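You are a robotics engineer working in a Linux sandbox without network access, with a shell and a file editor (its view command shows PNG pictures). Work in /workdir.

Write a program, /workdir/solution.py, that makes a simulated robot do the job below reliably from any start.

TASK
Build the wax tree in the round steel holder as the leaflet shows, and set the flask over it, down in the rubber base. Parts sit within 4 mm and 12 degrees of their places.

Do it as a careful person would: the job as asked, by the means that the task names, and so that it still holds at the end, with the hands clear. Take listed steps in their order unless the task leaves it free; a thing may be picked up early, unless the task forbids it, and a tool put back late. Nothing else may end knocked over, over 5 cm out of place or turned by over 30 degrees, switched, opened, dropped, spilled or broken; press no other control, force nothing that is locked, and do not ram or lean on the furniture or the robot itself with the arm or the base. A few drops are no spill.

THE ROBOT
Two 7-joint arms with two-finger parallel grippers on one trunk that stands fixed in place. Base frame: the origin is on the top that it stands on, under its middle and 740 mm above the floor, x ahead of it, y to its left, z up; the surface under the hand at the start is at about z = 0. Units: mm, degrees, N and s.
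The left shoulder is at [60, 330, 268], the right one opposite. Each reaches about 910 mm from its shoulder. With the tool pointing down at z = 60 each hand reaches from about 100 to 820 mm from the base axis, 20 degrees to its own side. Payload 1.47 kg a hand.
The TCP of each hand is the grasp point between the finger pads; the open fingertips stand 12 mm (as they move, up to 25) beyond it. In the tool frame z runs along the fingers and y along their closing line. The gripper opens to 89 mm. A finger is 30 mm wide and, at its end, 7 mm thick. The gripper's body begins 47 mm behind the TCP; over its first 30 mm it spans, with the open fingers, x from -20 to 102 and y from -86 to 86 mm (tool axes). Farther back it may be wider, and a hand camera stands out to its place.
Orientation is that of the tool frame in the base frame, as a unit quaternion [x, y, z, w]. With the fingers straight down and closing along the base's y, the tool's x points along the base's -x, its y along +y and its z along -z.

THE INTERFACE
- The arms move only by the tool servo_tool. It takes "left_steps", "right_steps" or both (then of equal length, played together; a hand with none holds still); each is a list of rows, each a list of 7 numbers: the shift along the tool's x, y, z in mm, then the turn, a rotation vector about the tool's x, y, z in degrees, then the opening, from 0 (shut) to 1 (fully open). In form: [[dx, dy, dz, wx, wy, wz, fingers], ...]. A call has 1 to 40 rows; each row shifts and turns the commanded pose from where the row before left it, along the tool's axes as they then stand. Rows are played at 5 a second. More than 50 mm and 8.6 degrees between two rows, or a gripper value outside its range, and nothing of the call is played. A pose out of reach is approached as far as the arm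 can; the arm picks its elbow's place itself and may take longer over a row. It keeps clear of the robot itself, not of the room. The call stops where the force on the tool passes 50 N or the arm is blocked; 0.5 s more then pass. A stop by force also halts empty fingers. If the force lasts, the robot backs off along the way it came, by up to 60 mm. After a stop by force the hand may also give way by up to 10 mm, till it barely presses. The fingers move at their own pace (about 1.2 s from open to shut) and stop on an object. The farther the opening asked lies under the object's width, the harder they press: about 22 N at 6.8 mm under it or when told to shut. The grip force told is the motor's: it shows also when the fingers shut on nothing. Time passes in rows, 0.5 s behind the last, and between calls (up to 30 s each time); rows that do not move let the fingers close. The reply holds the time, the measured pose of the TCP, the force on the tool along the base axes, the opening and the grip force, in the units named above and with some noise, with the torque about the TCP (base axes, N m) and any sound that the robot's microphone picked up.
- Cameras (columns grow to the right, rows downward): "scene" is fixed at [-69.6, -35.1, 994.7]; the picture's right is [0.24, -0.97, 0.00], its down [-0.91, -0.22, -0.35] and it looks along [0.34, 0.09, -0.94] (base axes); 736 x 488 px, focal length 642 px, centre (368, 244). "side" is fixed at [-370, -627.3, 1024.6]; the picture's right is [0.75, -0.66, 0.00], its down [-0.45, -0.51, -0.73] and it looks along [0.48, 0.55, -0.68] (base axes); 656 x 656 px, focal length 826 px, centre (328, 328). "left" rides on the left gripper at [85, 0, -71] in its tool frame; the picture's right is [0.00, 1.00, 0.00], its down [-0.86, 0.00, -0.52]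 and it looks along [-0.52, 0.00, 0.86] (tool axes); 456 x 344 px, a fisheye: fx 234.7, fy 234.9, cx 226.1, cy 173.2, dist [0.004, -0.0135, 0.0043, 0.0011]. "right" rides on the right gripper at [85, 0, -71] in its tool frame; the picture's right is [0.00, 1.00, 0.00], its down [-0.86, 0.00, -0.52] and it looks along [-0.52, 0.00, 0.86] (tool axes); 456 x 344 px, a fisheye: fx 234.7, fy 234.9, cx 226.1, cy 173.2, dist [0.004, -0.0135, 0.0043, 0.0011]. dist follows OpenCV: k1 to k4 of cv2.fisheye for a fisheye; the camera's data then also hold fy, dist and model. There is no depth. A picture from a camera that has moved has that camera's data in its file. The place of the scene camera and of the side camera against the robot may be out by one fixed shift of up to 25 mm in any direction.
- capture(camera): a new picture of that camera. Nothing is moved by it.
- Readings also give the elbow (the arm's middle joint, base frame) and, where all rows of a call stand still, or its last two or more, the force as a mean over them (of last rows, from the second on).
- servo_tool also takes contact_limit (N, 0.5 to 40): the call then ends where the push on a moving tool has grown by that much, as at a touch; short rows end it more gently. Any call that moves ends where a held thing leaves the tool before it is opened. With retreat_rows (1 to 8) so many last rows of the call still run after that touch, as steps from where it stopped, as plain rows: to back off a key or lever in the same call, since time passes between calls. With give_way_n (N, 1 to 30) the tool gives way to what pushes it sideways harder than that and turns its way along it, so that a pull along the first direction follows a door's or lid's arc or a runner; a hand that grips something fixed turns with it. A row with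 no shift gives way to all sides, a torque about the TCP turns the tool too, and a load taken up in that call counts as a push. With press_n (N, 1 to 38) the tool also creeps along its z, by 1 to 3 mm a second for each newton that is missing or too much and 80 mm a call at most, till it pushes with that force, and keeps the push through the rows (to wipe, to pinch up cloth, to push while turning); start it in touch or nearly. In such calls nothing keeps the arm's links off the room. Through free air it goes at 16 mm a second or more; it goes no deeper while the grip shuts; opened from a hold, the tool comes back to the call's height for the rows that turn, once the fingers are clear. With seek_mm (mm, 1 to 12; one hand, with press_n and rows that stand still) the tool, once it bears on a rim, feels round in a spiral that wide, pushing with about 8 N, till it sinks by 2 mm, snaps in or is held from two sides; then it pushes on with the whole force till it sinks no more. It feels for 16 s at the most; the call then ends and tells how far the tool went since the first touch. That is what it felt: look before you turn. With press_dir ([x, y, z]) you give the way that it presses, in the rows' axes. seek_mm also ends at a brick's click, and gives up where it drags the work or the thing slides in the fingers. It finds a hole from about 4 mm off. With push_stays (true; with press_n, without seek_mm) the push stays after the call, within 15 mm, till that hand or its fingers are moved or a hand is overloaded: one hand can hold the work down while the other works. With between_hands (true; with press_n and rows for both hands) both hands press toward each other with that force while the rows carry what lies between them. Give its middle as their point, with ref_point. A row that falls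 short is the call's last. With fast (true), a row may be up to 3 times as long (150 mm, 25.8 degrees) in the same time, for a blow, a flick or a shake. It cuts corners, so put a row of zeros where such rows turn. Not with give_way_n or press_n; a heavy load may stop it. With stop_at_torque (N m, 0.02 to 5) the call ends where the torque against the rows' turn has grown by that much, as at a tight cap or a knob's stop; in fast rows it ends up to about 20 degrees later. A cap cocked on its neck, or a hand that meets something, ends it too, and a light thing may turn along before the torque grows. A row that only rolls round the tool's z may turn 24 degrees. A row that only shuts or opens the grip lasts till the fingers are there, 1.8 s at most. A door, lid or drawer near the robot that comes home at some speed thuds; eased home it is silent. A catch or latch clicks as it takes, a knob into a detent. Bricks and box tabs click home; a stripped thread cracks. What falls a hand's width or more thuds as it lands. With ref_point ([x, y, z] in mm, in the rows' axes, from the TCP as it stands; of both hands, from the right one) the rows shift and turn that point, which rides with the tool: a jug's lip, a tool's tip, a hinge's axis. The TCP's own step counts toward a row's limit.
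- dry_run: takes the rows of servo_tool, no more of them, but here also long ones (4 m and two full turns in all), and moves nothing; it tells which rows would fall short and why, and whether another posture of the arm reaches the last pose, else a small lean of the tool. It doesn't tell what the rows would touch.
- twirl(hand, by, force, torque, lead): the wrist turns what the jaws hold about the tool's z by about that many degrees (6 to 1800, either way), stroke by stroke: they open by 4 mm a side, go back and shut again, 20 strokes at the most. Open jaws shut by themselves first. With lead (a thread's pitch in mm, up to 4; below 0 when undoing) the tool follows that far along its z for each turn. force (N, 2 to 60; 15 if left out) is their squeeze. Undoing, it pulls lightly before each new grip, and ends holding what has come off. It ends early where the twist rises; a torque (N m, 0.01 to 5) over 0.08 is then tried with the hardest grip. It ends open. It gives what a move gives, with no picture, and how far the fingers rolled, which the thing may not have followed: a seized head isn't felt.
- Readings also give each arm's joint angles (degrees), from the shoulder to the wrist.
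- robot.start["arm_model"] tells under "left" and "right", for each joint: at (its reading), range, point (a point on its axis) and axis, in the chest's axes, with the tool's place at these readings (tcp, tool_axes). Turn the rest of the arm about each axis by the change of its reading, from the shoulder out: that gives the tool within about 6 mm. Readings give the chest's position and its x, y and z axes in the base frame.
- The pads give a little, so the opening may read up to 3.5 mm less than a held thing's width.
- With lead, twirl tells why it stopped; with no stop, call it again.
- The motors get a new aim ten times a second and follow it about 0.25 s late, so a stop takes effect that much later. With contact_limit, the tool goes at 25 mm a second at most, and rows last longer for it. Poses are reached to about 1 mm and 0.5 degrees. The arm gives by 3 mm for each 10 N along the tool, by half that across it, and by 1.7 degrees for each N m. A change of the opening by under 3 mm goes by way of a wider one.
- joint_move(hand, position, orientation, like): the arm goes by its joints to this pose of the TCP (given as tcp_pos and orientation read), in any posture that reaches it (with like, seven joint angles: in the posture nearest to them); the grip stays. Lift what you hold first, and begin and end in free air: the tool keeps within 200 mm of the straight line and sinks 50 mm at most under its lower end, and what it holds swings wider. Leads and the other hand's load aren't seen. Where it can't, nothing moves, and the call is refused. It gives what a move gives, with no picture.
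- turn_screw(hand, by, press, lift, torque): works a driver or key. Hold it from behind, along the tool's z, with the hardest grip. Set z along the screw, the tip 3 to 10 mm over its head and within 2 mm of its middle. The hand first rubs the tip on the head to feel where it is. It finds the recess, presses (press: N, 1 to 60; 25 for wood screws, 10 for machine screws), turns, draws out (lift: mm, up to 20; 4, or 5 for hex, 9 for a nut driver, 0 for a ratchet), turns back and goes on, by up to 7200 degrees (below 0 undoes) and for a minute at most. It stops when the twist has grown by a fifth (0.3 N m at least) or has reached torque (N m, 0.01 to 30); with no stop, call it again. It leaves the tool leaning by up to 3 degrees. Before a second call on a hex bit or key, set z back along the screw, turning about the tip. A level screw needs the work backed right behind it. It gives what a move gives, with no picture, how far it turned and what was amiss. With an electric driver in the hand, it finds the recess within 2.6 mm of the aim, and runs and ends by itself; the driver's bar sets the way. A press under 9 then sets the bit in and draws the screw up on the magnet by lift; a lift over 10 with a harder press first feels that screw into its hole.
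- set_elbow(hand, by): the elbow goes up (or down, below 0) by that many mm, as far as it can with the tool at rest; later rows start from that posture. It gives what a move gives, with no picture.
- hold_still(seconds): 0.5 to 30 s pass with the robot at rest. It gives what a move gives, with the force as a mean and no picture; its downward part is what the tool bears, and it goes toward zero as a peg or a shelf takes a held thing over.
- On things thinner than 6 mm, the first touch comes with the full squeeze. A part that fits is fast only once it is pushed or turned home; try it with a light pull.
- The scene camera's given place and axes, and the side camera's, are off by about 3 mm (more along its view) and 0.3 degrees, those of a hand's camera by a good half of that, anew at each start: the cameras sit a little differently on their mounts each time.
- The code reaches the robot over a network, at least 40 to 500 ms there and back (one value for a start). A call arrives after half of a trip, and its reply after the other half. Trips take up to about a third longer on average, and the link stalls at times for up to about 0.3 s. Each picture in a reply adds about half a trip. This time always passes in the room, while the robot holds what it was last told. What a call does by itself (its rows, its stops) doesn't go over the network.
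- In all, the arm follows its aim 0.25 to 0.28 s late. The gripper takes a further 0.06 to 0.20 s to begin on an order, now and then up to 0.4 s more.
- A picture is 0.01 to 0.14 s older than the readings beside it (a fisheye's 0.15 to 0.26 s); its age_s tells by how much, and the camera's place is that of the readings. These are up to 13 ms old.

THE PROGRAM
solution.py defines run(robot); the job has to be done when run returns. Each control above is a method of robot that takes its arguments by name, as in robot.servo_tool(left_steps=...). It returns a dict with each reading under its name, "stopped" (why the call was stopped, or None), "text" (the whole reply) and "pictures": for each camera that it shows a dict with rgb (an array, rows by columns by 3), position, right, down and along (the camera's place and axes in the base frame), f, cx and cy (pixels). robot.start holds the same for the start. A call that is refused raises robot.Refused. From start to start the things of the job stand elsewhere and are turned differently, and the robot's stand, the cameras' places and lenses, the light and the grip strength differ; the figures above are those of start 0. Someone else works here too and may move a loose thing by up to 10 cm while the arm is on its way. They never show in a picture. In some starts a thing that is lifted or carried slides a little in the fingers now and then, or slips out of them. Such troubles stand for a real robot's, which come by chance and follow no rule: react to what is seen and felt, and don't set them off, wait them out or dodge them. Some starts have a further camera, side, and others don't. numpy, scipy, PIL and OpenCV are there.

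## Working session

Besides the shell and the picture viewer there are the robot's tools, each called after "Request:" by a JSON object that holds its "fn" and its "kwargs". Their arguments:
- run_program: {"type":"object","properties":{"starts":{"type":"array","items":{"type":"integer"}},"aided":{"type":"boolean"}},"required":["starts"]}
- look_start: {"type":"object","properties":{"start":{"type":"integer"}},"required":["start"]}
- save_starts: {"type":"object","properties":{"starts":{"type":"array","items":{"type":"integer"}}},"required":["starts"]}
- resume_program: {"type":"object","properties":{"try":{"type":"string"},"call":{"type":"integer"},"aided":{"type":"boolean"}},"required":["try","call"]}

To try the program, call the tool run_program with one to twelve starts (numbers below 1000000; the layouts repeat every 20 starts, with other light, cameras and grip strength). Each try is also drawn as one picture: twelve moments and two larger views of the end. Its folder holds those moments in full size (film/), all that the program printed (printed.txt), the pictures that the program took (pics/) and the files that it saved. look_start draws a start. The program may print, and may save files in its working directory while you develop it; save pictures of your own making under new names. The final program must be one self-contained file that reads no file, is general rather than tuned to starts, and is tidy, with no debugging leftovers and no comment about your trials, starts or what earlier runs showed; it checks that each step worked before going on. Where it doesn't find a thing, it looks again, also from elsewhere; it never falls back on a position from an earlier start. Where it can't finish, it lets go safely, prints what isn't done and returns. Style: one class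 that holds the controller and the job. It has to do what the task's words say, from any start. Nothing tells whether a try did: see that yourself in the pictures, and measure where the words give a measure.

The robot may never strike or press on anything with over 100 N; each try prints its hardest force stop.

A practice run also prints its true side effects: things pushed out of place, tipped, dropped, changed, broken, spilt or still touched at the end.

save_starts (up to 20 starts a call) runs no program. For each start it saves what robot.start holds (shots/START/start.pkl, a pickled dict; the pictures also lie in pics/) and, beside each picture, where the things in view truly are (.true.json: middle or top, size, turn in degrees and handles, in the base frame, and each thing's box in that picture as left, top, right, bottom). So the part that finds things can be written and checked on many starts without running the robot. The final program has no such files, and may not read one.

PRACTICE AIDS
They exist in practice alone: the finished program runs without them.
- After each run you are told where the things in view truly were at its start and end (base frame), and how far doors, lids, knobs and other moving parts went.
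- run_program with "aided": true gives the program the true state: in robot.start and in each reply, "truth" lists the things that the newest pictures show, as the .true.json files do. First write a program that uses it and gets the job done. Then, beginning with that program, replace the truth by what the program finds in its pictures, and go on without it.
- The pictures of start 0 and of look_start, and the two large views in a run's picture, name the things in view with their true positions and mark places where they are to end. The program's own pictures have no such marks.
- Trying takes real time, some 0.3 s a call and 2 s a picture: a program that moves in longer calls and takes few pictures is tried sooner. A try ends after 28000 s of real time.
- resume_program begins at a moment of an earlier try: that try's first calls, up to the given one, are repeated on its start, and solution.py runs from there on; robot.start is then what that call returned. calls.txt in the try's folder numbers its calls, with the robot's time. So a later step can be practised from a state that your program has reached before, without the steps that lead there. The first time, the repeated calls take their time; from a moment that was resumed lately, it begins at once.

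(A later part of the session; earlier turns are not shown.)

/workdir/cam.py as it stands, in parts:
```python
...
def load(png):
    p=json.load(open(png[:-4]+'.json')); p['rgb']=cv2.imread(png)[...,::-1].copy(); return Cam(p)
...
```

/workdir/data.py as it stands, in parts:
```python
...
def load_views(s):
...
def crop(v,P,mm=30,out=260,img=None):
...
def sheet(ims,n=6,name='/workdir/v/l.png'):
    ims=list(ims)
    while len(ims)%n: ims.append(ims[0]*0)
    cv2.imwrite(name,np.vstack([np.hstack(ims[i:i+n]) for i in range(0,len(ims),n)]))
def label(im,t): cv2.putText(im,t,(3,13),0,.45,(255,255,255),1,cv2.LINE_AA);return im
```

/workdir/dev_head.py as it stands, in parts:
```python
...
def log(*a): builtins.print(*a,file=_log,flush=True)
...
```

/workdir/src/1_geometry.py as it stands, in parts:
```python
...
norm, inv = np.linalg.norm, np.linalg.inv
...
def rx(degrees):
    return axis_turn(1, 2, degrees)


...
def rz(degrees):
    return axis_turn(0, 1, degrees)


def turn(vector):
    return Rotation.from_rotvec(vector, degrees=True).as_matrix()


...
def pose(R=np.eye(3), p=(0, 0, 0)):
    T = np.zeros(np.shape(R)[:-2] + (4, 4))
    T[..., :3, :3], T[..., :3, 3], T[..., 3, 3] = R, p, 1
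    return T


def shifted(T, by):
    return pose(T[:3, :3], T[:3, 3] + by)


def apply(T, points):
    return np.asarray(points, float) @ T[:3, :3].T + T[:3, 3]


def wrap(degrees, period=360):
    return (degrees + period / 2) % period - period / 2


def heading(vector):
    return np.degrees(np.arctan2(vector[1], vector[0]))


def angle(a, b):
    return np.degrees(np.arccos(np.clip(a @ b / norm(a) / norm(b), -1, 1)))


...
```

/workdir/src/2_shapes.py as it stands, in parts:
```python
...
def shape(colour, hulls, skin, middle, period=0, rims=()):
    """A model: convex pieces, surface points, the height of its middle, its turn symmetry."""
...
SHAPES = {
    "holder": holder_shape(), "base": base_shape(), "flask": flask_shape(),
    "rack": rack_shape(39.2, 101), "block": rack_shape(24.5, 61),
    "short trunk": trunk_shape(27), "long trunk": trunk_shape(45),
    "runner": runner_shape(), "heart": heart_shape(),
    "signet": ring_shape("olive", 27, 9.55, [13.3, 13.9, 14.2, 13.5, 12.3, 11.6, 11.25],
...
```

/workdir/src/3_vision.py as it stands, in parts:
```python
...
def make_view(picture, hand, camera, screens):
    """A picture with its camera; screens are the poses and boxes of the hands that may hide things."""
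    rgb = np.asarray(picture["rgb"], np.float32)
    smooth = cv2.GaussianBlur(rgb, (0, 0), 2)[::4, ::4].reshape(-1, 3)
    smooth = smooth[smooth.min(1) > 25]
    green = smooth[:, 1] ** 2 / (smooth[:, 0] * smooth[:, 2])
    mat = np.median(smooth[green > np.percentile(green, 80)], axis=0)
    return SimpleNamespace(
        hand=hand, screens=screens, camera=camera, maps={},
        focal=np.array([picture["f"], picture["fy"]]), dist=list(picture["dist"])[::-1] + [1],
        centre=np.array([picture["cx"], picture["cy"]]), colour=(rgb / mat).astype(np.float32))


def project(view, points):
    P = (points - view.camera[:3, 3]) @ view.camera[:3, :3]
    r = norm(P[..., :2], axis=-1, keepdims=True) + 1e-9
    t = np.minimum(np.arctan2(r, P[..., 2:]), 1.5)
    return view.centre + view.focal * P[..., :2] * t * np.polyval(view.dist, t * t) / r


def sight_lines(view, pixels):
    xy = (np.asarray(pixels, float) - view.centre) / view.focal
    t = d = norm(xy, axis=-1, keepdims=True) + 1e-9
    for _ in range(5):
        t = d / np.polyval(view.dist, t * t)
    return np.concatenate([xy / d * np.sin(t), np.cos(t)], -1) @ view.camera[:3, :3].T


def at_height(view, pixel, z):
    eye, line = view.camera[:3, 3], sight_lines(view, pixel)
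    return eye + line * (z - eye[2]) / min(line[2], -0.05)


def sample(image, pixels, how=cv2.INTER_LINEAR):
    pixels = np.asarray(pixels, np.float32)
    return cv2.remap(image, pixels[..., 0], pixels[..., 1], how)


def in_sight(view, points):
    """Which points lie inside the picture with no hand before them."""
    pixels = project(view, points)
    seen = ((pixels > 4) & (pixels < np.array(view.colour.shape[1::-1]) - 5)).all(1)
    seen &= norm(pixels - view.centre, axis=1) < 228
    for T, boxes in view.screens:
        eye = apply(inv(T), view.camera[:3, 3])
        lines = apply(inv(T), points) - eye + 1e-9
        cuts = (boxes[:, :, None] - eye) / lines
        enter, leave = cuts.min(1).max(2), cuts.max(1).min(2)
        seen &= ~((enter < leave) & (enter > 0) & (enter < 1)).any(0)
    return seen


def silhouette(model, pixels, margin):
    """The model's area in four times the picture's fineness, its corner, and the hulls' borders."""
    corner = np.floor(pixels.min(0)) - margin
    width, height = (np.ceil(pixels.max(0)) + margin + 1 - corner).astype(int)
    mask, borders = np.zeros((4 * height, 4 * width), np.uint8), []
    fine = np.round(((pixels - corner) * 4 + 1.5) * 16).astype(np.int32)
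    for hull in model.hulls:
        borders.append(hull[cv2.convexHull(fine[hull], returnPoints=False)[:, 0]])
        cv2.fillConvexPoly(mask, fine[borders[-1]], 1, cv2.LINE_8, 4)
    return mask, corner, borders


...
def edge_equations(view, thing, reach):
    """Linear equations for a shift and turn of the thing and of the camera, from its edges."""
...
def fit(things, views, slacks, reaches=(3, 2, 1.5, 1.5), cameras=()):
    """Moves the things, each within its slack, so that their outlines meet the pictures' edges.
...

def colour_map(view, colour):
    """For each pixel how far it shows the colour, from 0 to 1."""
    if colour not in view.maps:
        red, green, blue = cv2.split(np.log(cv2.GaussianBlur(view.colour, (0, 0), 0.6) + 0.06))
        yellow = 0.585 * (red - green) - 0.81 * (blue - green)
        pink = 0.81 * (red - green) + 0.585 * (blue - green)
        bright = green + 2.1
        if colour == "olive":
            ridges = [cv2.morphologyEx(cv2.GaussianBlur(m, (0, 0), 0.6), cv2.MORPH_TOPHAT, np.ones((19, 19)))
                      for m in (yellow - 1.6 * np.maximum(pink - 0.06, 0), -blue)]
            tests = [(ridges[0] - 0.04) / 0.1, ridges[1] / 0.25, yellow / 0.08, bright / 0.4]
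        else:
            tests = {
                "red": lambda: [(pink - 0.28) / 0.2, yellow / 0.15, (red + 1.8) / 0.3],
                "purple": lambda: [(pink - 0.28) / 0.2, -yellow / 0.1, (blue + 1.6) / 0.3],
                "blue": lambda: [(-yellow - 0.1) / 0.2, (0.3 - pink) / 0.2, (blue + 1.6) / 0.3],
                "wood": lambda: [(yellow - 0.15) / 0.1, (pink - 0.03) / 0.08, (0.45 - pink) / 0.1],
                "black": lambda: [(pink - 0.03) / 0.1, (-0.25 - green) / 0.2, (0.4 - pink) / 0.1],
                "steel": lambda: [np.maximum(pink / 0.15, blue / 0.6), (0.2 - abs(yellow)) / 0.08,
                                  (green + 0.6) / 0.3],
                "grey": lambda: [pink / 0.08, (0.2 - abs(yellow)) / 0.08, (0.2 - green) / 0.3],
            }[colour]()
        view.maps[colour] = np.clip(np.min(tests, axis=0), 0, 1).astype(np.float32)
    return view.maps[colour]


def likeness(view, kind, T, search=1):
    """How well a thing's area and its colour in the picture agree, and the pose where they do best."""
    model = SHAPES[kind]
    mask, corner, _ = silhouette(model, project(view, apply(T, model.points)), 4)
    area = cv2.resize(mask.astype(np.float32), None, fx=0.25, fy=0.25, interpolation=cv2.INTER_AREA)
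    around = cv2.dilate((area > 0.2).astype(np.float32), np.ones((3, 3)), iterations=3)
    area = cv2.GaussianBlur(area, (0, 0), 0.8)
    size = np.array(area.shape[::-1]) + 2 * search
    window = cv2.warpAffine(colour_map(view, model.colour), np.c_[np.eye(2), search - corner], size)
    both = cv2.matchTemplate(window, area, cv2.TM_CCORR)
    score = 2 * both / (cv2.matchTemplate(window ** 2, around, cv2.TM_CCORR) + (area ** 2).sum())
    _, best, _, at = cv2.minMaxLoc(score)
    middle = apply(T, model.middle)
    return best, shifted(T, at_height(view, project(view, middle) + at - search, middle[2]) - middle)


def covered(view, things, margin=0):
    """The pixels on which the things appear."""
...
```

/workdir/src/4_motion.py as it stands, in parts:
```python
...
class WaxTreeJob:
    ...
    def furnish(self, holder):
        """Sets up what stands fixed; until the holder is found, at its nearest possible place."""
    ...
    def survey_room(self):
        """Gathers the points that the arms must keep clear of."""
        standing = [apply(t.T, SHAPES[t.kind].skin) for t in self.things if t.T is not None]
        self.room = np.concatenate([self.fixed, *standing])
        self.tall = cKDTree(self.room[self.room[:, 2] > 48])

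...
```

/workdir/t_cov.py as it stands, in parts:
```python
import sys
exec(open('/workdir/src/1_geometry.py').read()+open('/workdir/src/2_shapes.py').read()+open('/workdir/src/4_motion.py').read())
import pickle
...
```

View /workdir/v/l.png

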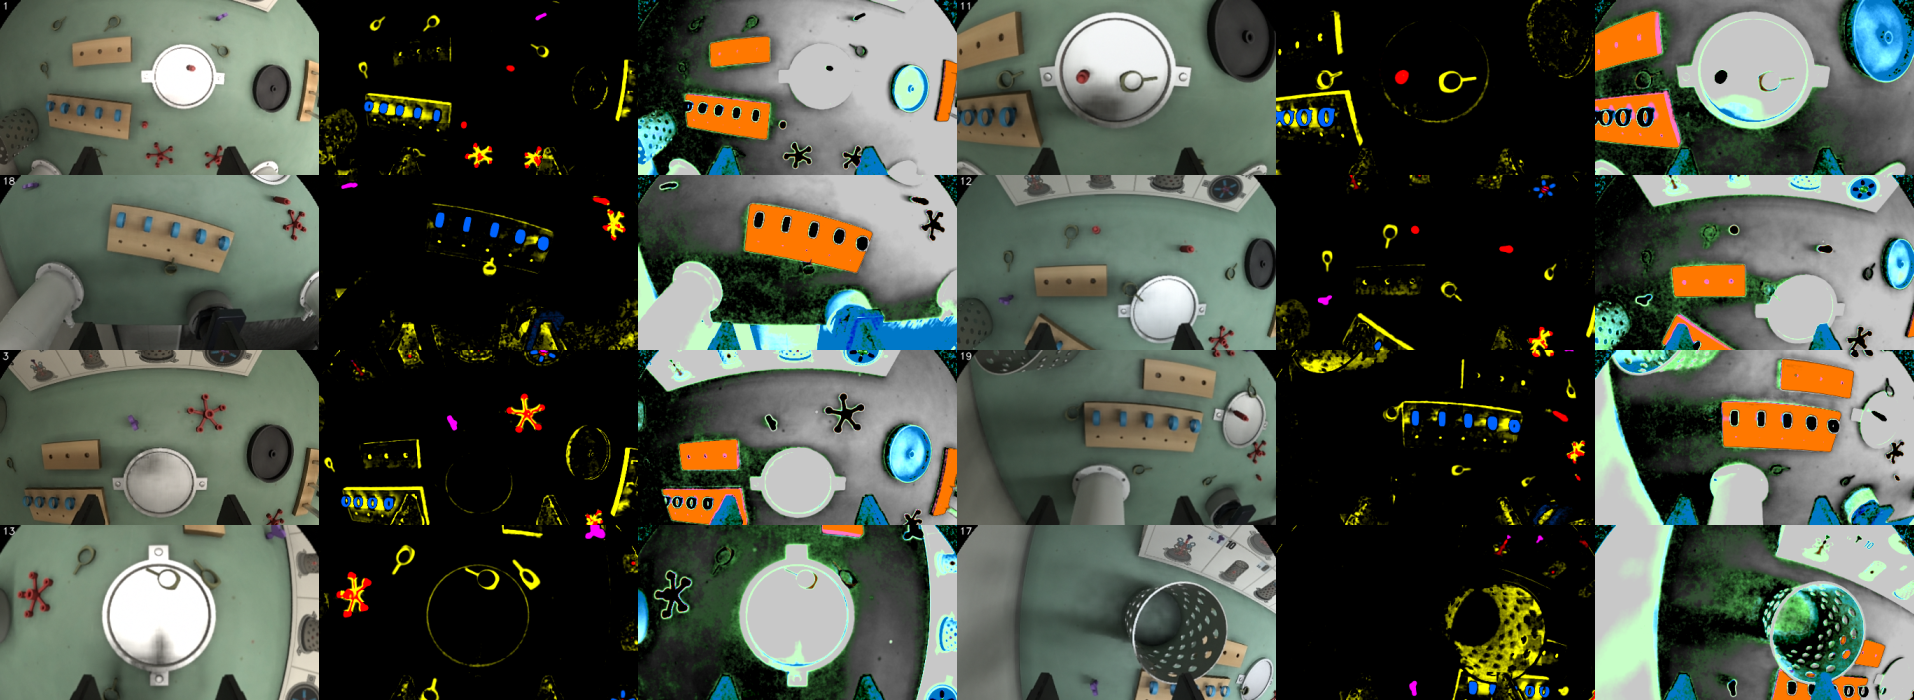

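```bash
cd /workdir && python - <<'EOF'
s=open('src/3_vision.py').read()
a=s.index('def colour_map');b=s.index('def likeness')
s=s[:a]+'''def colour_map(view, colour):
    """For each pixel how far it shows the colour, from 0 to 1."""
    if not view.maps:
        red, green, blue = cv2.split(np.log(cv2.GaussianBlur(view.colour, (0, 0), 0.6) + 0.06))
        yellow = 0.585 * (red - green) - 0.81 * (blue - green)
        pink = 0.81 * (red - green) + 0.585 * (blue - green)
        olive = np.maximum(yellow - 1.6 * np.maximum(pink - 0.06, 0), -0.05)
        olive, dark = (cv2.morphologyEx(cv2.GaussianBlur(m, (0, 0), 0.6), cv2.MORPH_TOPHAT,
                                        np.ones((19, 19))) for m in (olive, -blue))
        neutral = (0.2 - abs(yellow)) / 0.08
        tests = {
            "olive": [(olive - 0.04) / 0.1, dark / 0.25, yellow / 0.08, (0.26 - pink) / 0.1,
                      (green + 2.1) / 0.4],
            "red": [(pink - 0.28) / 0.2, yellow / 0.15, (red + 1.8) / 0.3],
            "purple": [(pink - 0.28) / 0.2, -yellow / 0.1, (blue + 1.6) / 0.3],
            "blue": [(-yellow - 0.1) / 0.2, (0.3 - pink) / 0.2, (blue + 1.6) / 0.3],
            "wood": [(yellow - 0.15) / 0.1, (pink - 0.03) / 0.08, (0.45 - pink) / 0.1],
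            "black": [(pink - 0.03) / 0.1, (-0.2 - green) / 0.2, (0.4 - pink) / 0.1],
            "steel": [np.maximum(pink - 0.1, blue / 3 - 0.15) / 0.08, neutral, (green + 0.6) / 0.3],
            "grey": [pink / 0.06, neutral, (0.2 - green) / 0.3]}
        view.maps = {name: np.clip(np.min(test, axis=0), 0, 1) for name, test in tests.items()}
    return view.maps[colour]


def find_circles(views, radius, z):
    """The likeliest centres of a level circle of edges."""
    grid = np.stack(np.meshgrid(np.arange(-60.0, 720, 2), np.arange(-520.0, 600, 2), [z]), -1)[:, :, 0]
    dy, dx = np.mgrid[-40:41, -40:41] * 2.0
    ring = np.exp(-0.5 * ((np.hypot(dx, dy) - radius) / 2.5) ** 2)
    ring, twice = ring / ring.sum(), 2 * np.arctan2(dy, dx)
    votes, seen = np.zeros((2, *grid.shape[:2]))
    for view in views:
        pixels = project(view, grid)
        image = cv2.GaussianBlur(sample(np.log(view.colour + 0.1), pixels), (0, 0), 0.8)
        valid = sample(open_area(view).astype(np.float32), pixels) > 0.99
        valid &= norm(grid - view.camera[:3, 3], axis=2) < 2 * (view.camera[2, 3] - z)
        gy, gx = np.gradient(image, axis=(0, 1))
        scale = valid / ((gx * gx + gy * gy).sum(2) + 0.003)
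        votes += cv2.filter2D((gx * gx - gy * gy).sum(2) * scale, -1, ring * np.cos(twice))
        votes += cv2.filter2D(2 * (gx * gy).sum(2) * scale, -1, ring * np.sin(twice))
        seen += cv2.filter2D(valid.astype(float), -1, ring)
    votes /= seen + 0.7
    peaks = (votes == cv2.dilate(votes, np.ones((15, 15)))) & (votes > 0.1)
    return grid[peaks][np.argsort(-votes[peaks])[:5]] * [1, 1, 0]


'''+s[b:]
s=s.replace('''def silhouette(''','''def open_area(view):
    """The pixels that show the table rather than a hand."""
    height, width = view.colour.shape[:2]
    pixels = np.stack(np.meshgrid(np.arange(2, width, 4), np.arange(2, height, 4)), -1)
    lines = sight_lines(view, pixels.reshape(-1, 2))
    far = view.camera[:3, 3] + lines * view.camera[2, 3] / np.maximum(-lines[:, 2:], 0.2)
    seen = in_sight(view, far).reshape(pixels.shape[:2]).astype(np.uint8)
    return cv2.resize(cv2.erode(seen, np.ones((3, 3))), (width, height), interpolation=cv2.INTER_NEAREST) > 0


def silhouette(''')
s=s.replace('''def colour_map(''','''def agreement(views, thing):
    """The share of the thing's outline that lies on clear edges."""
    found = [e for e in (edge_equations(view, thing, 1.5) for view in views) if e]
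    return np.mean([np.mean(e[3] * np.exp(-e[2] ** 2)) for e in found] or [0])


def colour_map(''')
open('src/3_vision.py','w').write(s)
s=open('src/2_shapes.py').read()
s=s.rstrip('\n')+'''
COUNTS = {kind: 1 for kind in SHAPES} | {"signet": 5, "band": 5, "runner": 2}
ROUND = {"holder": (63.8, 10), "base": (55.9, 19), "flask": (49, 130)}
# The lean of each part's axis when it lies on its side.
LYING = {"signet": 85, "band": 90, "heart": 95, "short trunk": 90, "long trunk": 90}
# How far a fit may shift and turn a thing that rests flat, and one that may be in any attitude.
FLAT, FREE = [4, 4, 0.01, 0.01, 0.01, 10], [3, 3, 3, 10, 10, 10]


def new_thing(kind, T, fixed=False):
    return SimpleNamespace(kind=kind, T=T, fixed=fixed, score=0, leans=False, grip=None, tries=0)


def middle_of(thing):
    return apply(thing.T, SHAPES[thing.kind].middle)


def skin_of(thing):
    return apply(thing.T, SHAPES[thing.kind].skin)


'''
open('src/2_shapes.py','w').write(s)
EOF
cat > src/5_stock.py <<'EOF'

    # ------------------------------------------------------------ finding the things

    def all_of(self, kind):
        return [thing for thing in self.things if thing.kind == kind]

    def forget(self, thing):
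        self.things = [other for other in self.things if other is not thing]

    def on_table(self, place):
        """Whether a place belongs to this job, rather than to the leaflet or the job next door."""
        x, y = place[:2] - self.holder[:2]
        return -345 < y < 560 and -50 < place[0] and x < (235 if y < 230 else 400)

    def ground(self, kind, place):
        """The height of what a thing at this place stands on."""
        for thing in self.things:
            x, y, _ = apply(inv(thing.T), place)
            if thing.kind in ("rack", "block") and kind not in ROUND and kind != "rack":
                if (np.abs([x, y]) < SHAPES[thing.kind].points.max(0)[:2]).all():
                    return 14.2
            elif thing.kind == "base" and kind not in ROUND and np.hypot(x, y) < 50:
                return thing.T[2, 3] + 5
        return 4 if kind != "holder" and norm(place[:2] - self.holder[:2]) < 55 else 0

    def resting(self, kind, R, place):
        """The pose of a thing that rests in this attitude with its middle over the place."""
        model, ground = SHAPES[kind], self.ground(kind, place)
        in_hole = kind == "band" and R[2, 2] > 0.9 and ground > 10
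        height = (6.3 if in_hole else ground) - (model.points @ R[2]).min()
        return pose(R, [*(place - R @ model.middle)[:2], height])

    def sightings(self, thing, views):
        """The nearest few views that show the thing unhidden."""
        model = SHAPES[thing.kind]
        points, middle = apply(thing.T, model.skin[::len(model.skin) // 40]), middle_of(thing)
        share, reach = (0.55, 520) if model.size > 50 else (0.85, 400)
        flasks = [(flask.T, np.array([[(-47, -47, 0), (47, 47, 130)]]))
                  for flask in self.all_of("flask") if thing.kind != "flask"]
        ranked = [(norm(view.camera[:3, 3] - middle), in_sight(view, points, flasks).mean(), view)
                  for view in views]
        ranked = sorted((r for r in ranked if r[0] < reach and r[1] > share), key=lambda r: r[0] / r[1] ** 2)
        return [view for _, _, view in ranked[:4]]

    def settle(self, thing, views):
        """Fits a thing to the views that show it, and scores how well it agrees with them."""
        views = self.sightings(thing, views)
        if not views:
            return
        if not thing.leans:
            fit([thing], views, [FLAT], (6, 4, 3, 2, 1.5) if SHAPES[thing.kind].size > 50 else (4, 2.5, 1.5))
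        if thing.leans or (thing.T[2, 2] < 0.7 and self.touches(thing)):
            self.fit_leaning(thing, views)
        thing.score = np.mean([likeness(view, thing.kind, thing.T)[0] for view in views[:3]])

    def touches(self, thing):
        skin = skin_of(thing)
        others = [skin_of(other) for other in self.things if other is not thing
                  and norm(middle_of(other) - middle_of(thing)) < SHAPES[other.kind].size + 30]
        if not others:
            return False
        others = np.concatenate(others)
        others = others[others[:, 2] > skin[:, 2].min() + 2, :2]
        return len(others) > 0 and cKDTree(others).query(skin[:, :2])[0].min() < 1.5

    def fit_leaning(self, thing, views):
        """Fits a part that may rest on another, starting from several attitudes."""
        middle = SHAPES[thing.kind].middle
        starts = [thing.T]
        if not thing.leans:
            starts += [shifted(thing.T @ pose(turn(lean), middle) @ pose(p=-middle), 5 * Z)
                       for lean in (0 * X, 22 * X, -22 * X, 22 * Z, -22 * Z)]
        trials = [new_thing(thing.kind, likeness(views[0], thing.kind, T, 6)[1]) for T in starts]
        for trial in trials:
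            fit([trial], views, [FREE], (3, 2, 1.5, 1.5))
        best = max(trials, key=lambda trial: agreement(views, trial))
        if thing.leans or agreement(views, best) > agreement(views, thing) + 0.03:
            thing.T, thing.leans = best.T, True

    def guess(self, view, pixel, colour, views):
        """The thing that best explains a patch of colour."""
        trials = []
        for kind, model in SHAPES.items():
            if model.colour != colour or kind == "block":
                continue
            stances = [(0, model.period)] * (kind != "signet")
            stances += [(LYING[kind], 360 if model.period else 180)] if kind in LYING else []
            for lean, span in stances:
                place = at_height(view, pixel, 5 if lean else model.middle[2])
                search = int(min(20, 3 + 80 * model.size / norm(place - view.camera[:3, 3])))
                poses = [self.resting(kind, rz(yaw) @ rx(lean), place) for yaw in np.arange(0, span + 1, 14.4)]
                score, T = max((likeness(view, kind, T, search) for T in poses), key=lambda r: r[0])
                T = self.resting(kind, T[:3, :3], apply(T, model.middle))
                trials.append((score - 0.06 * (lean > 0 and kind != "signet"), kind, T))
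        found = []
        for score, kind, T in sorted(trials, key=lambda r: -r[0])[:3]:
            if score > max(0.45, max(r[0] for r in trials) - 0.15):
                found.append(new_thing(kind, likeness(view, kind, T, 4)[1]))
                self.settle(found[-1], views)
        return max(found, key=lambda t: t.score + 0.04 * t.T[2, 2], default=None)

    def admit(self, thing, confirmed):
        """Adds a newly seen thing; where that makes one too many, the least certain one goes."""
        same_colour = [t for t in self.things if SHAPES[t.kind].colour == SHAPES[thing.kind].colour]
        if not self.on_table(middle_of(thing)) or any(
                norm(middle_of(t) - middle_of(thing)) < 10 for t in same_colour):
            return False
        self.things.append(thing)
        confirmed.append(thing)
        held = sum(load is not None and load.kind == thing.kind for load in self.load.values())
        if len(self.all_of(thing.kind)) + held > COUNTS[thing.kind]:
            def certainty(t):
                if any(t is c for c in confirmed):
                    return t.score
                return 0.5 + norm(middle_of(t) - middle_of(thing)) / 4000
            self.forget(min((t for t in self.all_of(thing.kind) if not t.fixed), key=certainty))
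        return True

    def find_round(self, kind, views):
        trials = [new_thing(kind, pose(p=place)) for place in find_circles(views, *ROUND[kind])]
        for trial in trials:
            self.settle(trial, views)
        trials = [t for t in trials if t.score > 0.5 and (kind == "holder" or self.on_table(t.T[:3, 3]))]
        if trials:
            self.things.append(max(trials, key=lambda t: t.score + agreement(self.sightings(t, views), t)))

    def patches(self, view, colour, centre, radius):
        """Patches of a colour that no known thing explains, each with its distance from the camera."""
        known = [t for t in self.things if SHAPES[t.kind].colour == colour
                 or (colour == "olive" and t.kind in ("flask", "runner"))]
        mask = (colour_map(view, colour) > 0.5) & open_area(view) & ~covered(view, known, 3)
        mask = cv2.morphologyEx(mask.astype(np.uint8), cv2.MORPH_CLOSE, np.ones((3, 3)))
        _, _, stats, pixels = cv2.connectedComponentsWithStats(mask)
        for area, pixel in zip(stats[1:, 4], pixels[1:]):
            place = at_height(view, pixel, 12)
            distance = norm(place - view.camera[:3, 3])
            large = area * (distance / view.focal[0]) ** 2 > (4000 if colour == "wood" else 45)
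            if large and distance < 430 and self.on_table(place) and norm((place - centre)[:2]) < radius:
                yield distance, pixel

    def take_stock(self, views, centre=np.zeros(3), radius=np.inf):
        """Checks the loose things round a place against the views, and adds those that are new."""
        confirmed = []
        for thing in [t for t in self.things if not t.fixed]:
            near = norm((middle_of(thing) - centre)[:2]) < radius + SHAPES[thing.kind].size
            if near and self.sightings(thing, views):
                self.settle(thing, views)
                if thing.score < 0.5:
                    self.forget(thing)
                confirmed.append(thing)
        for kind in ("flask", "base"):
            if not self.all_of(kind) and not any(t and t.kind == kind for t in self.load.values()):
                self.find_round(kind, views)
        for colour in ("wood", "red", "purple", "blue", "olive"):
            seeds = [(*patch, view) for view in views for patch in self.patches(view, colour, centre, radius)]
            for _, pixel, view in sorted(seeds, key=lambda seed: seed[0]):
                known = [t for t in self.things if SHAPES[t.kind].colour == colour and t.kind != "block"]
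                if not any(norm(project(view, middle_of(t)) - pixel) < 9 for t in known):
                    thing = self.guess(view, pixel, colour, views)
                    if thing and thing.score > 0.55:
                        self.admit(thing, confirmed)
        self.survey_room()
EOF
python - <<'EOF'
s=open('/workdir/src/3_vision.py').read()
s=s.replace('def in_sight(view, points):','def in_sight(view, points, screens=()):').replace('for T, boxes in view.screens:','for T, boxes in (*view.screens, *screens):')
open('/workdir/src/3_vision.py','w').write(s)
EOF
cat > t7.py <<'EOF'
exec(open('/workdir/data.py').read())
exec(''.join(open(f).read() for f in sorted(glob.glob('/workdir/src/[45]_*.py'))))
for s in map(int,sys.argv[1:]):
    V,TT=load_views(s);V=V[:5]+V[11:16];t0=_t.time()
    j=WaxTreeJob.__new__(WaxTreeJob);j.things=[];j.load={'left':None,'right':None};j.furnish(None);j.holder=np.array([287.,-20,0])
    j.find_round('holder',V[:2]);H=j.things[0];H.fixed=True;j.holder=H.T[:3,3];j.things.append(new_thing('block',pose(p=j.holder+[55.2,164.8,0]),True))
    j.take_stock(V);t1=_t.time()-t0
    th,_=pickle.load(open('v/fit%d.pkl'%s,'rb'));out=[];used=set()
    for t in th:
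        c=min(j.all_of(t.kind),key=lambda u:norm(middle_of(u)-middle_of(t)),default=None)
        if c is None or norm(middle_of(c)-middle_of(t))>10: out.append('MISS %s %s'%(t.kind,middle_of(t).round()));continue
        used.add(id(c));d=norm(middle_of(c)-middle_of(t));a=angle(c.T[:3,2],t.T[:3,2]);y=abs(wrap(heading(c.T[:,0])-heading(t.T[:,0]),SHAPES[t.kind].period or 1e-3))
        if d>5 or a>8 or y>10 or c.score<.68: out.append('%s d%.1f a%.0f y%.0f s%.2f%s'%(t.kind,d,a,y,c.score,'L'*c.leans))
    for c in j.things:
        if id(c) not in used and c.kind!='block': out.append('%s%s %s y%.0f s%.2f'%('' if c.kind in('flask','rack') else 'EXTRA ',c.kind,c.T[:3,3].round(),heading(c.T[:,0]),c.score))
    print(s,'%.1fs'%t1,' | '.join(out),flush=True);pickle.dump(j.things,open('v/det%d.pkl'%s,'wb'))
EOF
export OMP_NUM_THREADS=1; (python t7.py $(seq 0 9) > v/a.txt 2>&1 & python t7.py $(seq 10 19) > v/b.txt 2>&1; wait); cat v/a.txt v/b.txt
```

```text
0 43.5s MISS signet [379. -59.   8.] | flask [460. 311.  -0.] y2 s0.83 | rack [203. 146.   0.] y174 s0.89 | EXTRA signet [-20.   7.   2.] y-73 s0.64
1 36.2s flask [232. 352.   0.] y3 s0.84 | rack [258. 141.   0.] y172 s0.88
2 31.8s flask [276. 355.  -0.] y-2 s0.60 | rack [197. 131.   0.] y32 s0.88
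3 28.4s flask [504. 334.  -0.] y3 s0.62 | rack [287. 133.  -0.] y3 s0.89
4 31.5s MISS signet [ 210. -115.   11.] | flask [373. 319.  -0.] y-2 s0.76 | rack [139.  64.   0.] y161 s0.89 | EXTRA signet [117. -10.  11.] y77 s0.62
5 35.9s signet d4.1 a1 y0 s0.59 | flask [518. 289.   0.] y-5 s0.71 | rack [196. 149.   0.] y-2 s0.88
6 23.8s signet d3.0 a4 y2 s0.56L | flask [383. 345.   0.] y1 s0.84 | rack [235. 192.   0.] y1 s0.88
7 24.3s MISS signet [318.  -6.   8.] | flask [479. 405.  -0.] y1 s0.78 | rack [279. 176.  -0.] y175 s0.87 | EXTRA signet [297.  56.  -5.] y157 s0.58
8 30.7s MISS signet [280. 373.   4.] | flask [ 353. -150.    0.] y4 s0.64 | rack [280. 237.   0.] y-0 s0.87 | EXTRA signet [274. 385.   2.] y70 s0.96
9 32.1s MISS signet [315.  19.   8.] | flask [499. 387.  -0.] y1 s0.69 | rack [299. 184.   0.] y2 s0.87 | EXTRA signet [346. 117.  16.] y-25 s0.59
10 35.5s MISS signet [314.  -0.   8.] | flask [486. 432.  -0.] y0 s0.87 | rack [293. 238.   0.] y1 s0.86
11 38.1s MISS signet [280. -39.   8.] | flask [377. 390.   0.] y2 s0.78 | rack [232. 186.   0.] y-1 s0.88 | EXTRA signet [302. 115.  -4.] y-125 s0.60
12 26.2s flask [309. 447.   0.] y1 s0.90 | rack [236. 204.  -0.] y142 s0.89
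13 33.5s MISS signet [297.  22.   8.] | signet d6.6 a6 y5 s0.86L | flask [475. 386.  -0.] y-0 s0.79 | rack [224. 219.   0.] y-1 s0.88
14 26.9s flask [433. 345.   0.] y3 s0.81 | rack [288. 184.   0.] y5 s0.84
15 36.8s flask [376. 363.   0.] y-3 s0.79 | rack [186. 181.  -0.] y10 s0.87
16 22.2s signet d4.4 a10 y10 s0.78 | flask [368. 242.  -0.] y-7 s0.83 | rack [234. 134.   0.] y1 s0.89
17 25.4s MISS signet [312. -24.  11.] | flask [422. 250.  -0.] y5 s0.84 | rack [292. 149.   0.] y1 s0.88 | EXTRA signet [338.  74.   6.] y-159 s0.65
18 38.8s flask [445. 284.  -0.] y0 s0.84 | rack [157.  90.   0.] y168 s0.88
19 32.5s signet d5.2 a5 y1 s0.67L | signet d7.7 a2 y2 s0.78L | flask [360. 398.  -0.] y-1 s0.79 | rack [203. 249.   0.] y-2 s0.89
```

```bash
cd /workdir && export OMP_NUM_THREADS=1 && python -m cProfile -s cumtime t7.py 0 2>&1 | grep -v "^$" | head -32 | cut -c1-130; cat > t8.py <<'EOF'
exec(open('/workdir/data.py').read())
ims=[]
for s,P in ((0,(379,-59,8)),(4,(210,-115,11)),(7,(318,-6,8)),(8,(280,373,4)),(9,(315,19,8)),(11,(280,-39,8)),(17,(312,-24,11)),(6,(288,37,13))):
    V,_=load_views(s);V=V[:5]+V[11:16];P=np.array(P,float)
    vs=sorted([v for v in V if in_sight(v,P[None])[0]],key=lambda v:norm(v.camera[:3,3]-P))[:2]
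    for v in vs: ims+=[label(crop(v,P,40,200)[0],str(s)),crop(v,P,40,200,cv2.cvtColor((colour_map(v,'olive')*255).astype(np.uint8),cv2.COLOR_GRAY2BGR))[0]]
sheet(ims,8)
EOF
python t8.py
```

```text
0 40.2s MISS signet [379. -59.   8.] | flask [460. 311.  -0.] y2 s0.83 | rack [203. 146.   0.] y174 s0.89 | EXTRA signet [-20.   7
         6258815 function calls (6243197 primitive calls) in 41.113 seconds
   Ordered by: cumulative time
   ncalls  tottime  percall  cumtime  percall filename:lineno(function)
    432/1    0.033    0.000   41.114   41.114 {built-in method builtins.exec}
        1    0.002    0.002   41.114   41.114 t7.py:1(<module>)
        1    0.008    0.008   39.669   39.669 <string>:353(take_stock)
       78    0.034    0.000   33.536    0.430 <string>:292(guess)
      106    0.006    0.000   26.780    0.253 <string>:257(settle)
     5082    0.675    0.000   23.482    0.005 <string>:446(edge_equations)
       33    0.011    0.000   20.118    0.610 <string>:278(fit_leaning)
      302    0.586    0.002   19.868    0.066 <string>:461(fit)
     5082    2.415    0.000   12.929    0.003 <string>:404(outline)
     1521    0.009    0.000    9.719    0.006 {built-in method builtins.max}
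     2737    0.336    0.000    7.771    0.003 <string>:551(likeness)
     2292    0.012    0.000    6.118    0.003 <string>:304(<genexpr>)
     7819    3.016    0.000    5.897    0.001 <string>:392(silhouette)
    27421    3.051    0.000    5.895    0.000 <string>:343(project)
     6216    1.314    0.000    5.588    0.001 <string>:368(in_sight)
     5082    1.583    0.000    5.398    0.001 <string>:427(edge_offsets)
        3    0.004    0.001    5.142    1.714 <string>:331(find_round)
      269    0.019    0.000    4.720    0.018 <string>:499(agreement)
     1268    0.005    0.000    4.661    0.004 <string>:501(<genexpr>)
        3    0.254    0.085    4.119    1.373 <string>:529(find_circles)
   137211    4.100    0.000    4.100    0.000 {method 'reduce' of 'numpy.ufunc' objects}
      198    0.002    0.000    3.498    0.018 <string>:288(<lambda>)
     5474    2.826    0.001    2.826    0.001 {matchTemplate}
    53387    1.125    0.000    2.222    0.000 _linalg.py:2623(norm)
    46161    1.428    0.000    2.058    0.000 _polynomial_impl.py:711(polyval)
       64    0.004    0.000    1.970    0.031 __init__.py:1(<module>)
     5082    0.062    0.000    1.644    0.000 _filters.py:687(gaussian_filter1d)
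       72    0.029    0.000    1.591    0.022 <string>:382(open_area)
```

View /workdir/v/l.png

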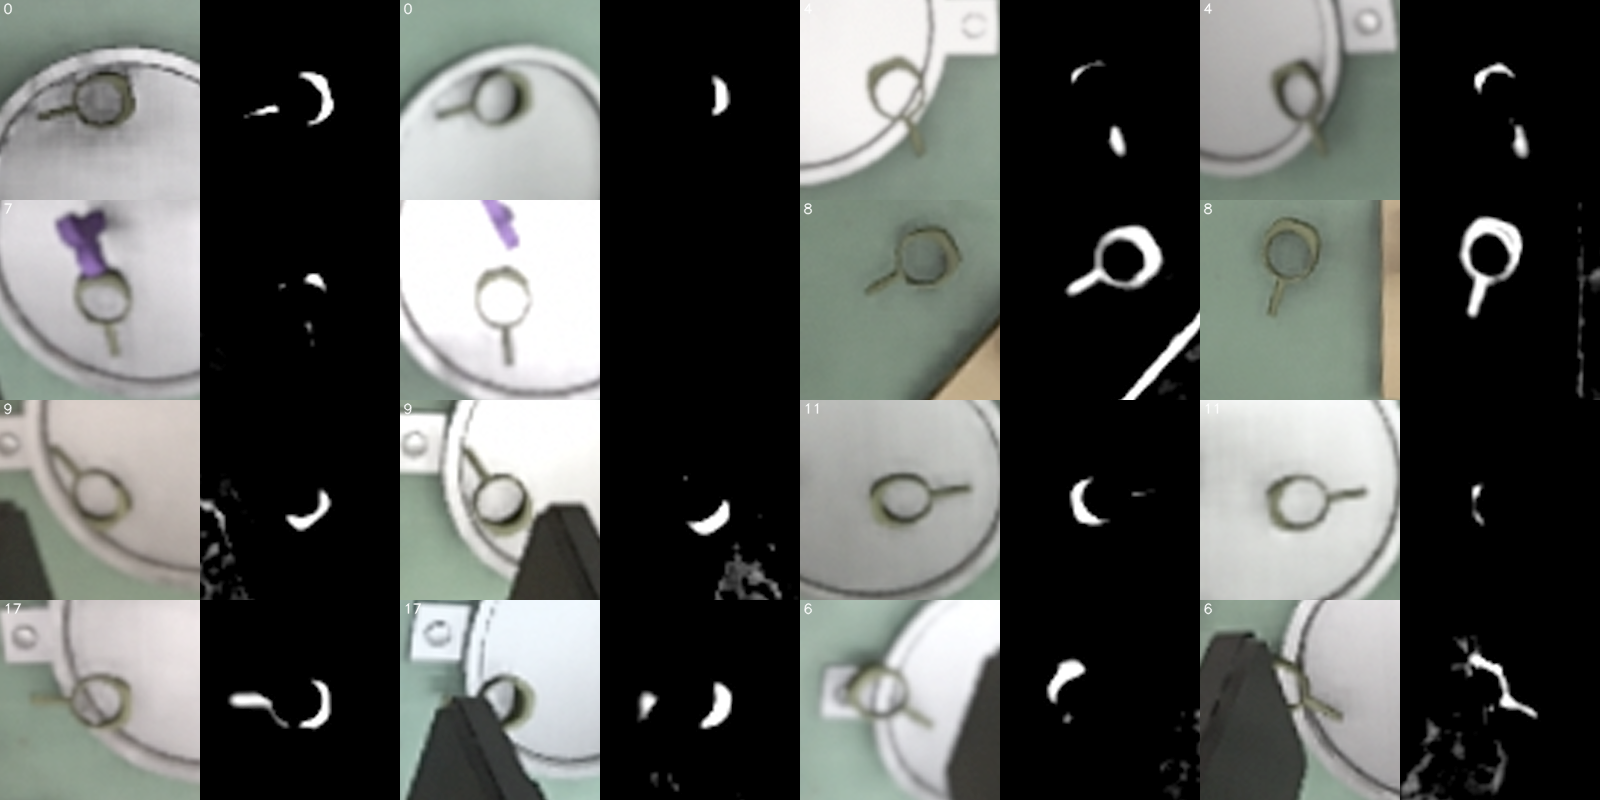

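```bash
cd /workdir && python - <<'EOF'
s=open('src/3_vision.py').read()
a=s.index('        olive = np.maximum(yellow');b=s.index('            "red": [(pink')
s=s[:a]+'''        olive, dark = (cv2.morphologyEx(cv2.GaussianBlur(m, (0, 0), 0.5), cv2.MORPH_TOPHAT,
                                        np.ones((19, 19))) for m in (np.maximum(yellow, -0.02), -blue))
        warm = ((yellow > 0.25) & (pink > 0.12) & (green > -1.5)).astype(np.uint8)
        warm = cv2.dilate(cv2.erode(warm, np.ones((3, 3))), np.ones((9, 9)))
        neutral = (0.2 - abs(yellow)) / 0.08
        tests = {
            "olive": [(olive - 0.025) / 0.07, (dark - 0.05) / 0.2, (0.3 - 0.24 * warm - pink) / 0.06,
                      (green + 2.1) / 0.4],
'''+s[b:]
s=s.replace('''    r = norm(P[..., :2], axis=-1, keepdims=True) + 1e-9
    t = np.minimum(np.arctan2(r, P[..., 2:]), 1.5)
    return view.centre + view.focal * P[..., :2] * t * np.polyval(view.dist, t * t) / r
''','''    r = np.hypot(P[..., :1], P[..., 1:2]) + 1e-9
    t = np.minimum(np.arctan2(r, P[..., 2:]), 1.5)
    return view.centre + view.focal * P[..., :2] * (t * stretch(view, t) / r)
''').replace('t = d / np.polyval(view.dist, t * t)','t = d / stretch(view, t)').replace('dist=list(picture["dist"])[::-1] + [1]','dist=tuple(picture["dist"])')
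s=s.replace('def project(','''def stretch(view, t):
    (k1, k2, k3, k4), s = view.dist, t * t
    return 1 + s * (k1 + s * (k2 + s * (k3 + s * k4)))


def project(''')
s=s.replace('''        eye = apply(inv(T), view.camera[:3, 3])
        lines = apply(inv(T), points) - eye + 1e-9
        cuts = (boxes[:, :, None] - eye) / lines
        enter, leave = cuts.min(1).max(2), cuts.max(1).min(2)
''','''        eye = (view.camera[:3, 3] - T[:3, 3]) @ T[:3, :3]
        lines = T[:3, :3].T @ (points - view.camera[:3, 3]).T + 1e-9
        low, high = (boxes - eye).transpose(1, 2, 0)[..., None] / lines[:, None]
        enter, leave = np.minimum(low, high).max(0), np.maximum(low, high).min(0)
''')
s=s.replace('''    height, width = view.colour.shape[:2]
    pixels = np.stack(np.meshgrid(np.arange(2, width, 4), np.arange(2, height, 4)), -1)
    lines = sight_lines(view, pixels.reshape(-1, 2))
    far = view.camera[:3, 3] + lines * view.camera[2, 3] / np.maximum(-lines[:, 2:], 0.2)
    seen = in_sight(view, far).reshape(pixels.shape[:2]).astype(np.uint8)
    return cv2.resize(cv2.erode(seen, np.ones((3, 3))), (width, height), interpolation=cv2.INTER_NEAREST) > 0
''','''    if view.open is None:
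        height, width = view.colour.shape[:2]
        pixels = np.stack(np.meshgrid(np.arange(2, width, 4), np.arange(2, height, 4)), -1)
        lines = sight_lines(view, pixels.reshape(-1, 2))
        far = view.camera[:3, 3] + lines * view.camera[2, 3] / np.maximum(-lines[:, 2:], 0.2)
        seen = in_sight(view, far).reshape(pixels.shape[:2]).astype(np.uint8)
        view.open = cv2.resize(cv2.erode(seen, np.ones((3, 3))), (width, height)) > 0
    return view.open
''').replace('camera=camera, maps={},','camera=camera, maps={}, open=None,')
s=s.replace('''    grid = np.stack(np.meshgrid(np.arange(-60.0, 720, 2), np.arange(-520.0, 600, 2), [z]), -1)[:, :, 0]
    dy, dx = np.mgrid[-40:41, -40:41] * 2.0
''','''    grid = np.stack(np.meshgrid(np.arange(-20.0, 700, 2.5), np.arange(-480.0, 600, 2.5), [z]), -1)[:, :, 0]
    dy, dx = np.mgrid[-30:31, -30:31] * 2.5
''').replace('''        gy, gx = np.gradient(image, axis=(0, 1))
        scale = valid / ((gx * gx + gy * gy).sum(2) + 0.003)
        votes += cv2.filter2D((gx * gx - gy * gy).sum(2) * scale, -1, ring * np.cos(twice))
        votes += cv2.filter2D(2 * (gx * gy).sum(2) * scale, -1, ring * np.sin(twice))
        seen += cv2.filter2D(valid.astype(float), -1, ring)
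    votes /= seen + 0.7
''','''        gy, gx = np.gradient(image, axis=(0, 1))
        xx, xy, yy = (np.einsum("ijc,ijc->ij", a, b) for a, b in ((gx, gx), (gx, gy), (gy, gy)))
        sums += valid * np.array([xx - yy, 2 * xy, xx + yy + 0.003]) / (xx + yy + 0.003)
    votes = cv2.filter2D(sums[0], -1, ring * np.cos(twice)) + cv2.filter2D(sums[1], -1, ring * np.sin(twice))
    votes /= cv2.filter2D(sums[2], -1, ring) + 0.7
''').replace("votes, seen = np.zeros((2, *grid.shape[:2]))","sums = np.zeros((3, *grid.shape[:2]))").replace("< 2 * (view.camera[2, 3] - z)","< 2.5 * (view.camera[2, 3] - z)")
open('src/3_vision.py','w').write(s)
s=open('src/5_stock.py').read()
s=s.replace('''        if thing.leans or (thing.T[2, 2] < 0.7 and self.touches(thing)):
            self.fit_leaning(thing, views)
''','''        if thing.leans or (thing.T[2, 2] < 0.7 and self.touches(thing)
                           and likeness(views[0], thing.kind, thing.T, 3)[0] > 0.5):
            self.fit_leaning(thing, views[:3])
''').replace("if score > max(0.45,","if score > max(0.5,")
open('src/5_stock.py','w').write(s)
EOF
python t8.py; export OMP_NUM_THREADS=1; (python t7.py $(seq 0 9) > v/a.txt 2>&1 & python t7.py $(seq 10 19) > v/b.txt 2>&1; wait); cat v/a.txt v/b.txt
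```

```text
Traceback (most recent call last):
  File "/workdir/t7.py", line 7, in <module>
    j.take_stock(V);t1=_t.time()-t0
    ~~~~~~~~~~~~^^^
  File "<string>", line 372, in take_stock
  File "<string>", line 305, in guess
  File "<string>", line 305, in <genexpr>
  File "<string>", line 567, in likeness
cv2.error: OpenCV(4.12.0) /io/opencv/modules/imgproc/src/templmatch.cpp:1168: error: (-215:Assertion failed) (depth == CV_8U || depth == CV_32F) && type == _templ.type() && _img.dims() <= 2 in function 'matchTemplate'

Traceback (most recent call last):
  File "/workdir/t7.py", line 7, in <module>
    j.take_stock(V);t1=_t.time()-t0
    ~~~~~~~~~~~~^^^
  File "<string>", line 372, in take_stock
  File "<string>", line 305, in guess
  File "<string>", line 305, in <genexpr>
  File "<string>", line 567, in likeness
cv2.error: OpenCV(4.12.0) /io/opencv/modules/imgproc/src/templmatch.cpp:1168: error: (-215:Assertion failed) (depth == CV_8U || depth == CV_32F) && type == _templ.type() && _img.dims() <= 2 in function 'matchTemplate'
```

View /workdir/v/l.png

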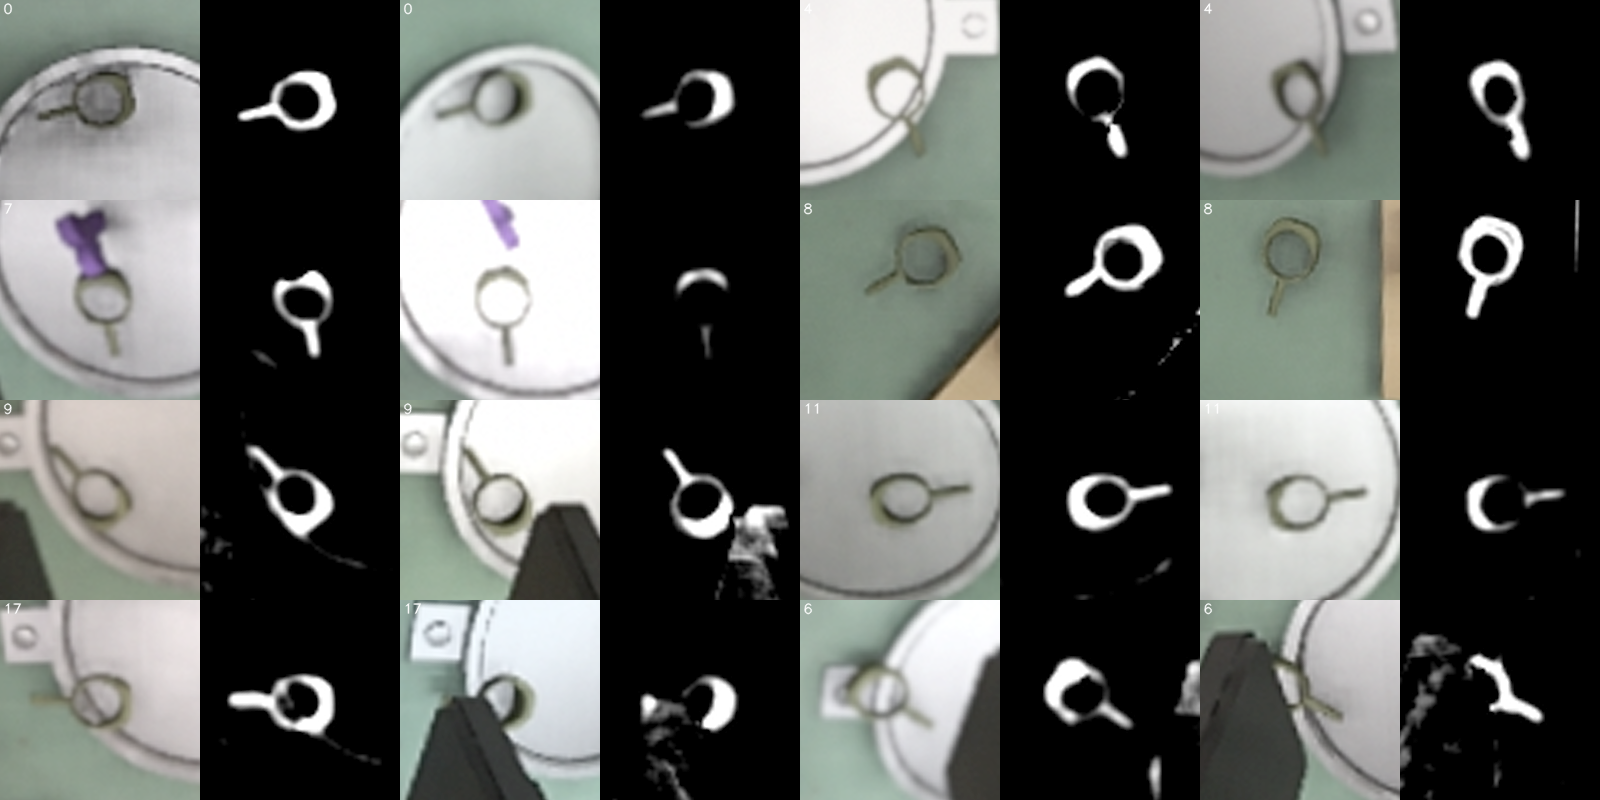

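```bash
cd /workdir && sed -i 's/view.maps = {name: np.clip(np.min(test, axis=0), 0, 1) for name, test in tests.items()}/view.maps = {name: np.clip(np.min(test, axis=0), 0, 1).astype(np.float32)\n                     for name, test in tests.items()}/' src/3_vision.py; export OMP_NUM_THREADS=1; (python t7.py $(seq 0 9) > v/a.txt 2>&1 & python t7.py $(seq 10 19) > v/b.txt 2>&1; wait); cat v/a.txt v/b.txt
```

```text
0 11.3s flask [460. 311.  -0.] y2 s0.83 | rack [203. 146.   0.] y174 s0.89
1 8.2s flask [232. 352.   0.] y1 s0.84 | rack [258. 141.   0.] y172 s0.88
2 11.9s MISS short trunk [151. 272.  13.] | flask [-9. -1. -0.] y3 s0.92 | rack [197. 131.   0.] y32 s0.88 | EXTRA short trunk [ 197. -204.   -0.] y0 s0.76
3 9.0s flask [504. 333.  -0.] y-1 s0.72 | rack [287. 133.  -0.] y3 s0.89
4 15.0s flask [373. 319.  -0.] y0 s0.76 | rack [139.  64.   0.] y161 s0.89
5 18.8s flask [518. 289.   0.] y-1 s0.71 | rack [196. 149.   0.] y-2 s0.88
6 17.6s flask [383. 345.   0.] y0 s0.84 | rack [235. 192.   0.] y1 s0.88
7 14.2s signet d1.6 a0 y0 s0.66 | flask [479. 405.  -0.] y1 s0.78 | rack [279. 176.  -0.] y175 s0.87
8 10.0s MISS signet [280. 373.   4.] | flask [  7. 211.   0.] y5 s0.74 | rack [280. 237.   0.] y-0 s0.87 | EXTRA signet [274. 385.   2.] y70 s0.94
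9 10.8s flask [499. 387.  -0.] y-2 s0.69 | rack [299. 184.   0.] y2 s0.87
10 11.5s flask [486. 432.  -0.] y0 s0.87 | rack [293. 238.   0.] y1 s0.86
11 10.9s flask [377. 390.   0.] y-1 s0.78 | rack [232. 186.   0.] y-1 s0.88
12 12.2s flask [309. 447.   0.] y1 s0.90 | rack [236. 204.  -0.] y142 s0.89
13 13.2s signet d6.7 a6 y5 s0.85L | flask [475. 386.  -0.] y0 s0.79 | rack [224. 219.   0.] y-1 s0.88
14 15.9s flask [433. 345.   0.] y3 s0.81 | rack [288. 184.   0.] y5 s0.84
15 17.0s flask [376. 363.   0.] y-5 s0.79 | rack [186. 181.  -0.] y10 s0.87
16 12.7s signet d4.5 a10 y10 s0.85 | flask [369. 243.  -0.] y-2 s0.83 | rack [234. 134.   0.] y1 s0.89
17 16.3s flask [422. 250.   0.] y0 s0.84 | rack [292. 149.   0.] y1 s0.88
18 14.8s signet d6.6 a134 y43 s0.72 | flask [445. 284.  -0.] y1 s0.84 | rack [157.  90.   0.] y168 s0.88
19 12.2s signet d5.2 a4 y0 s0.91L | signet d7.6 a3 y3 s0.75L | flask [360. 398.  -0.] y3 s0.79 | rack [203. 249.   0.] y-2 s0.89
```

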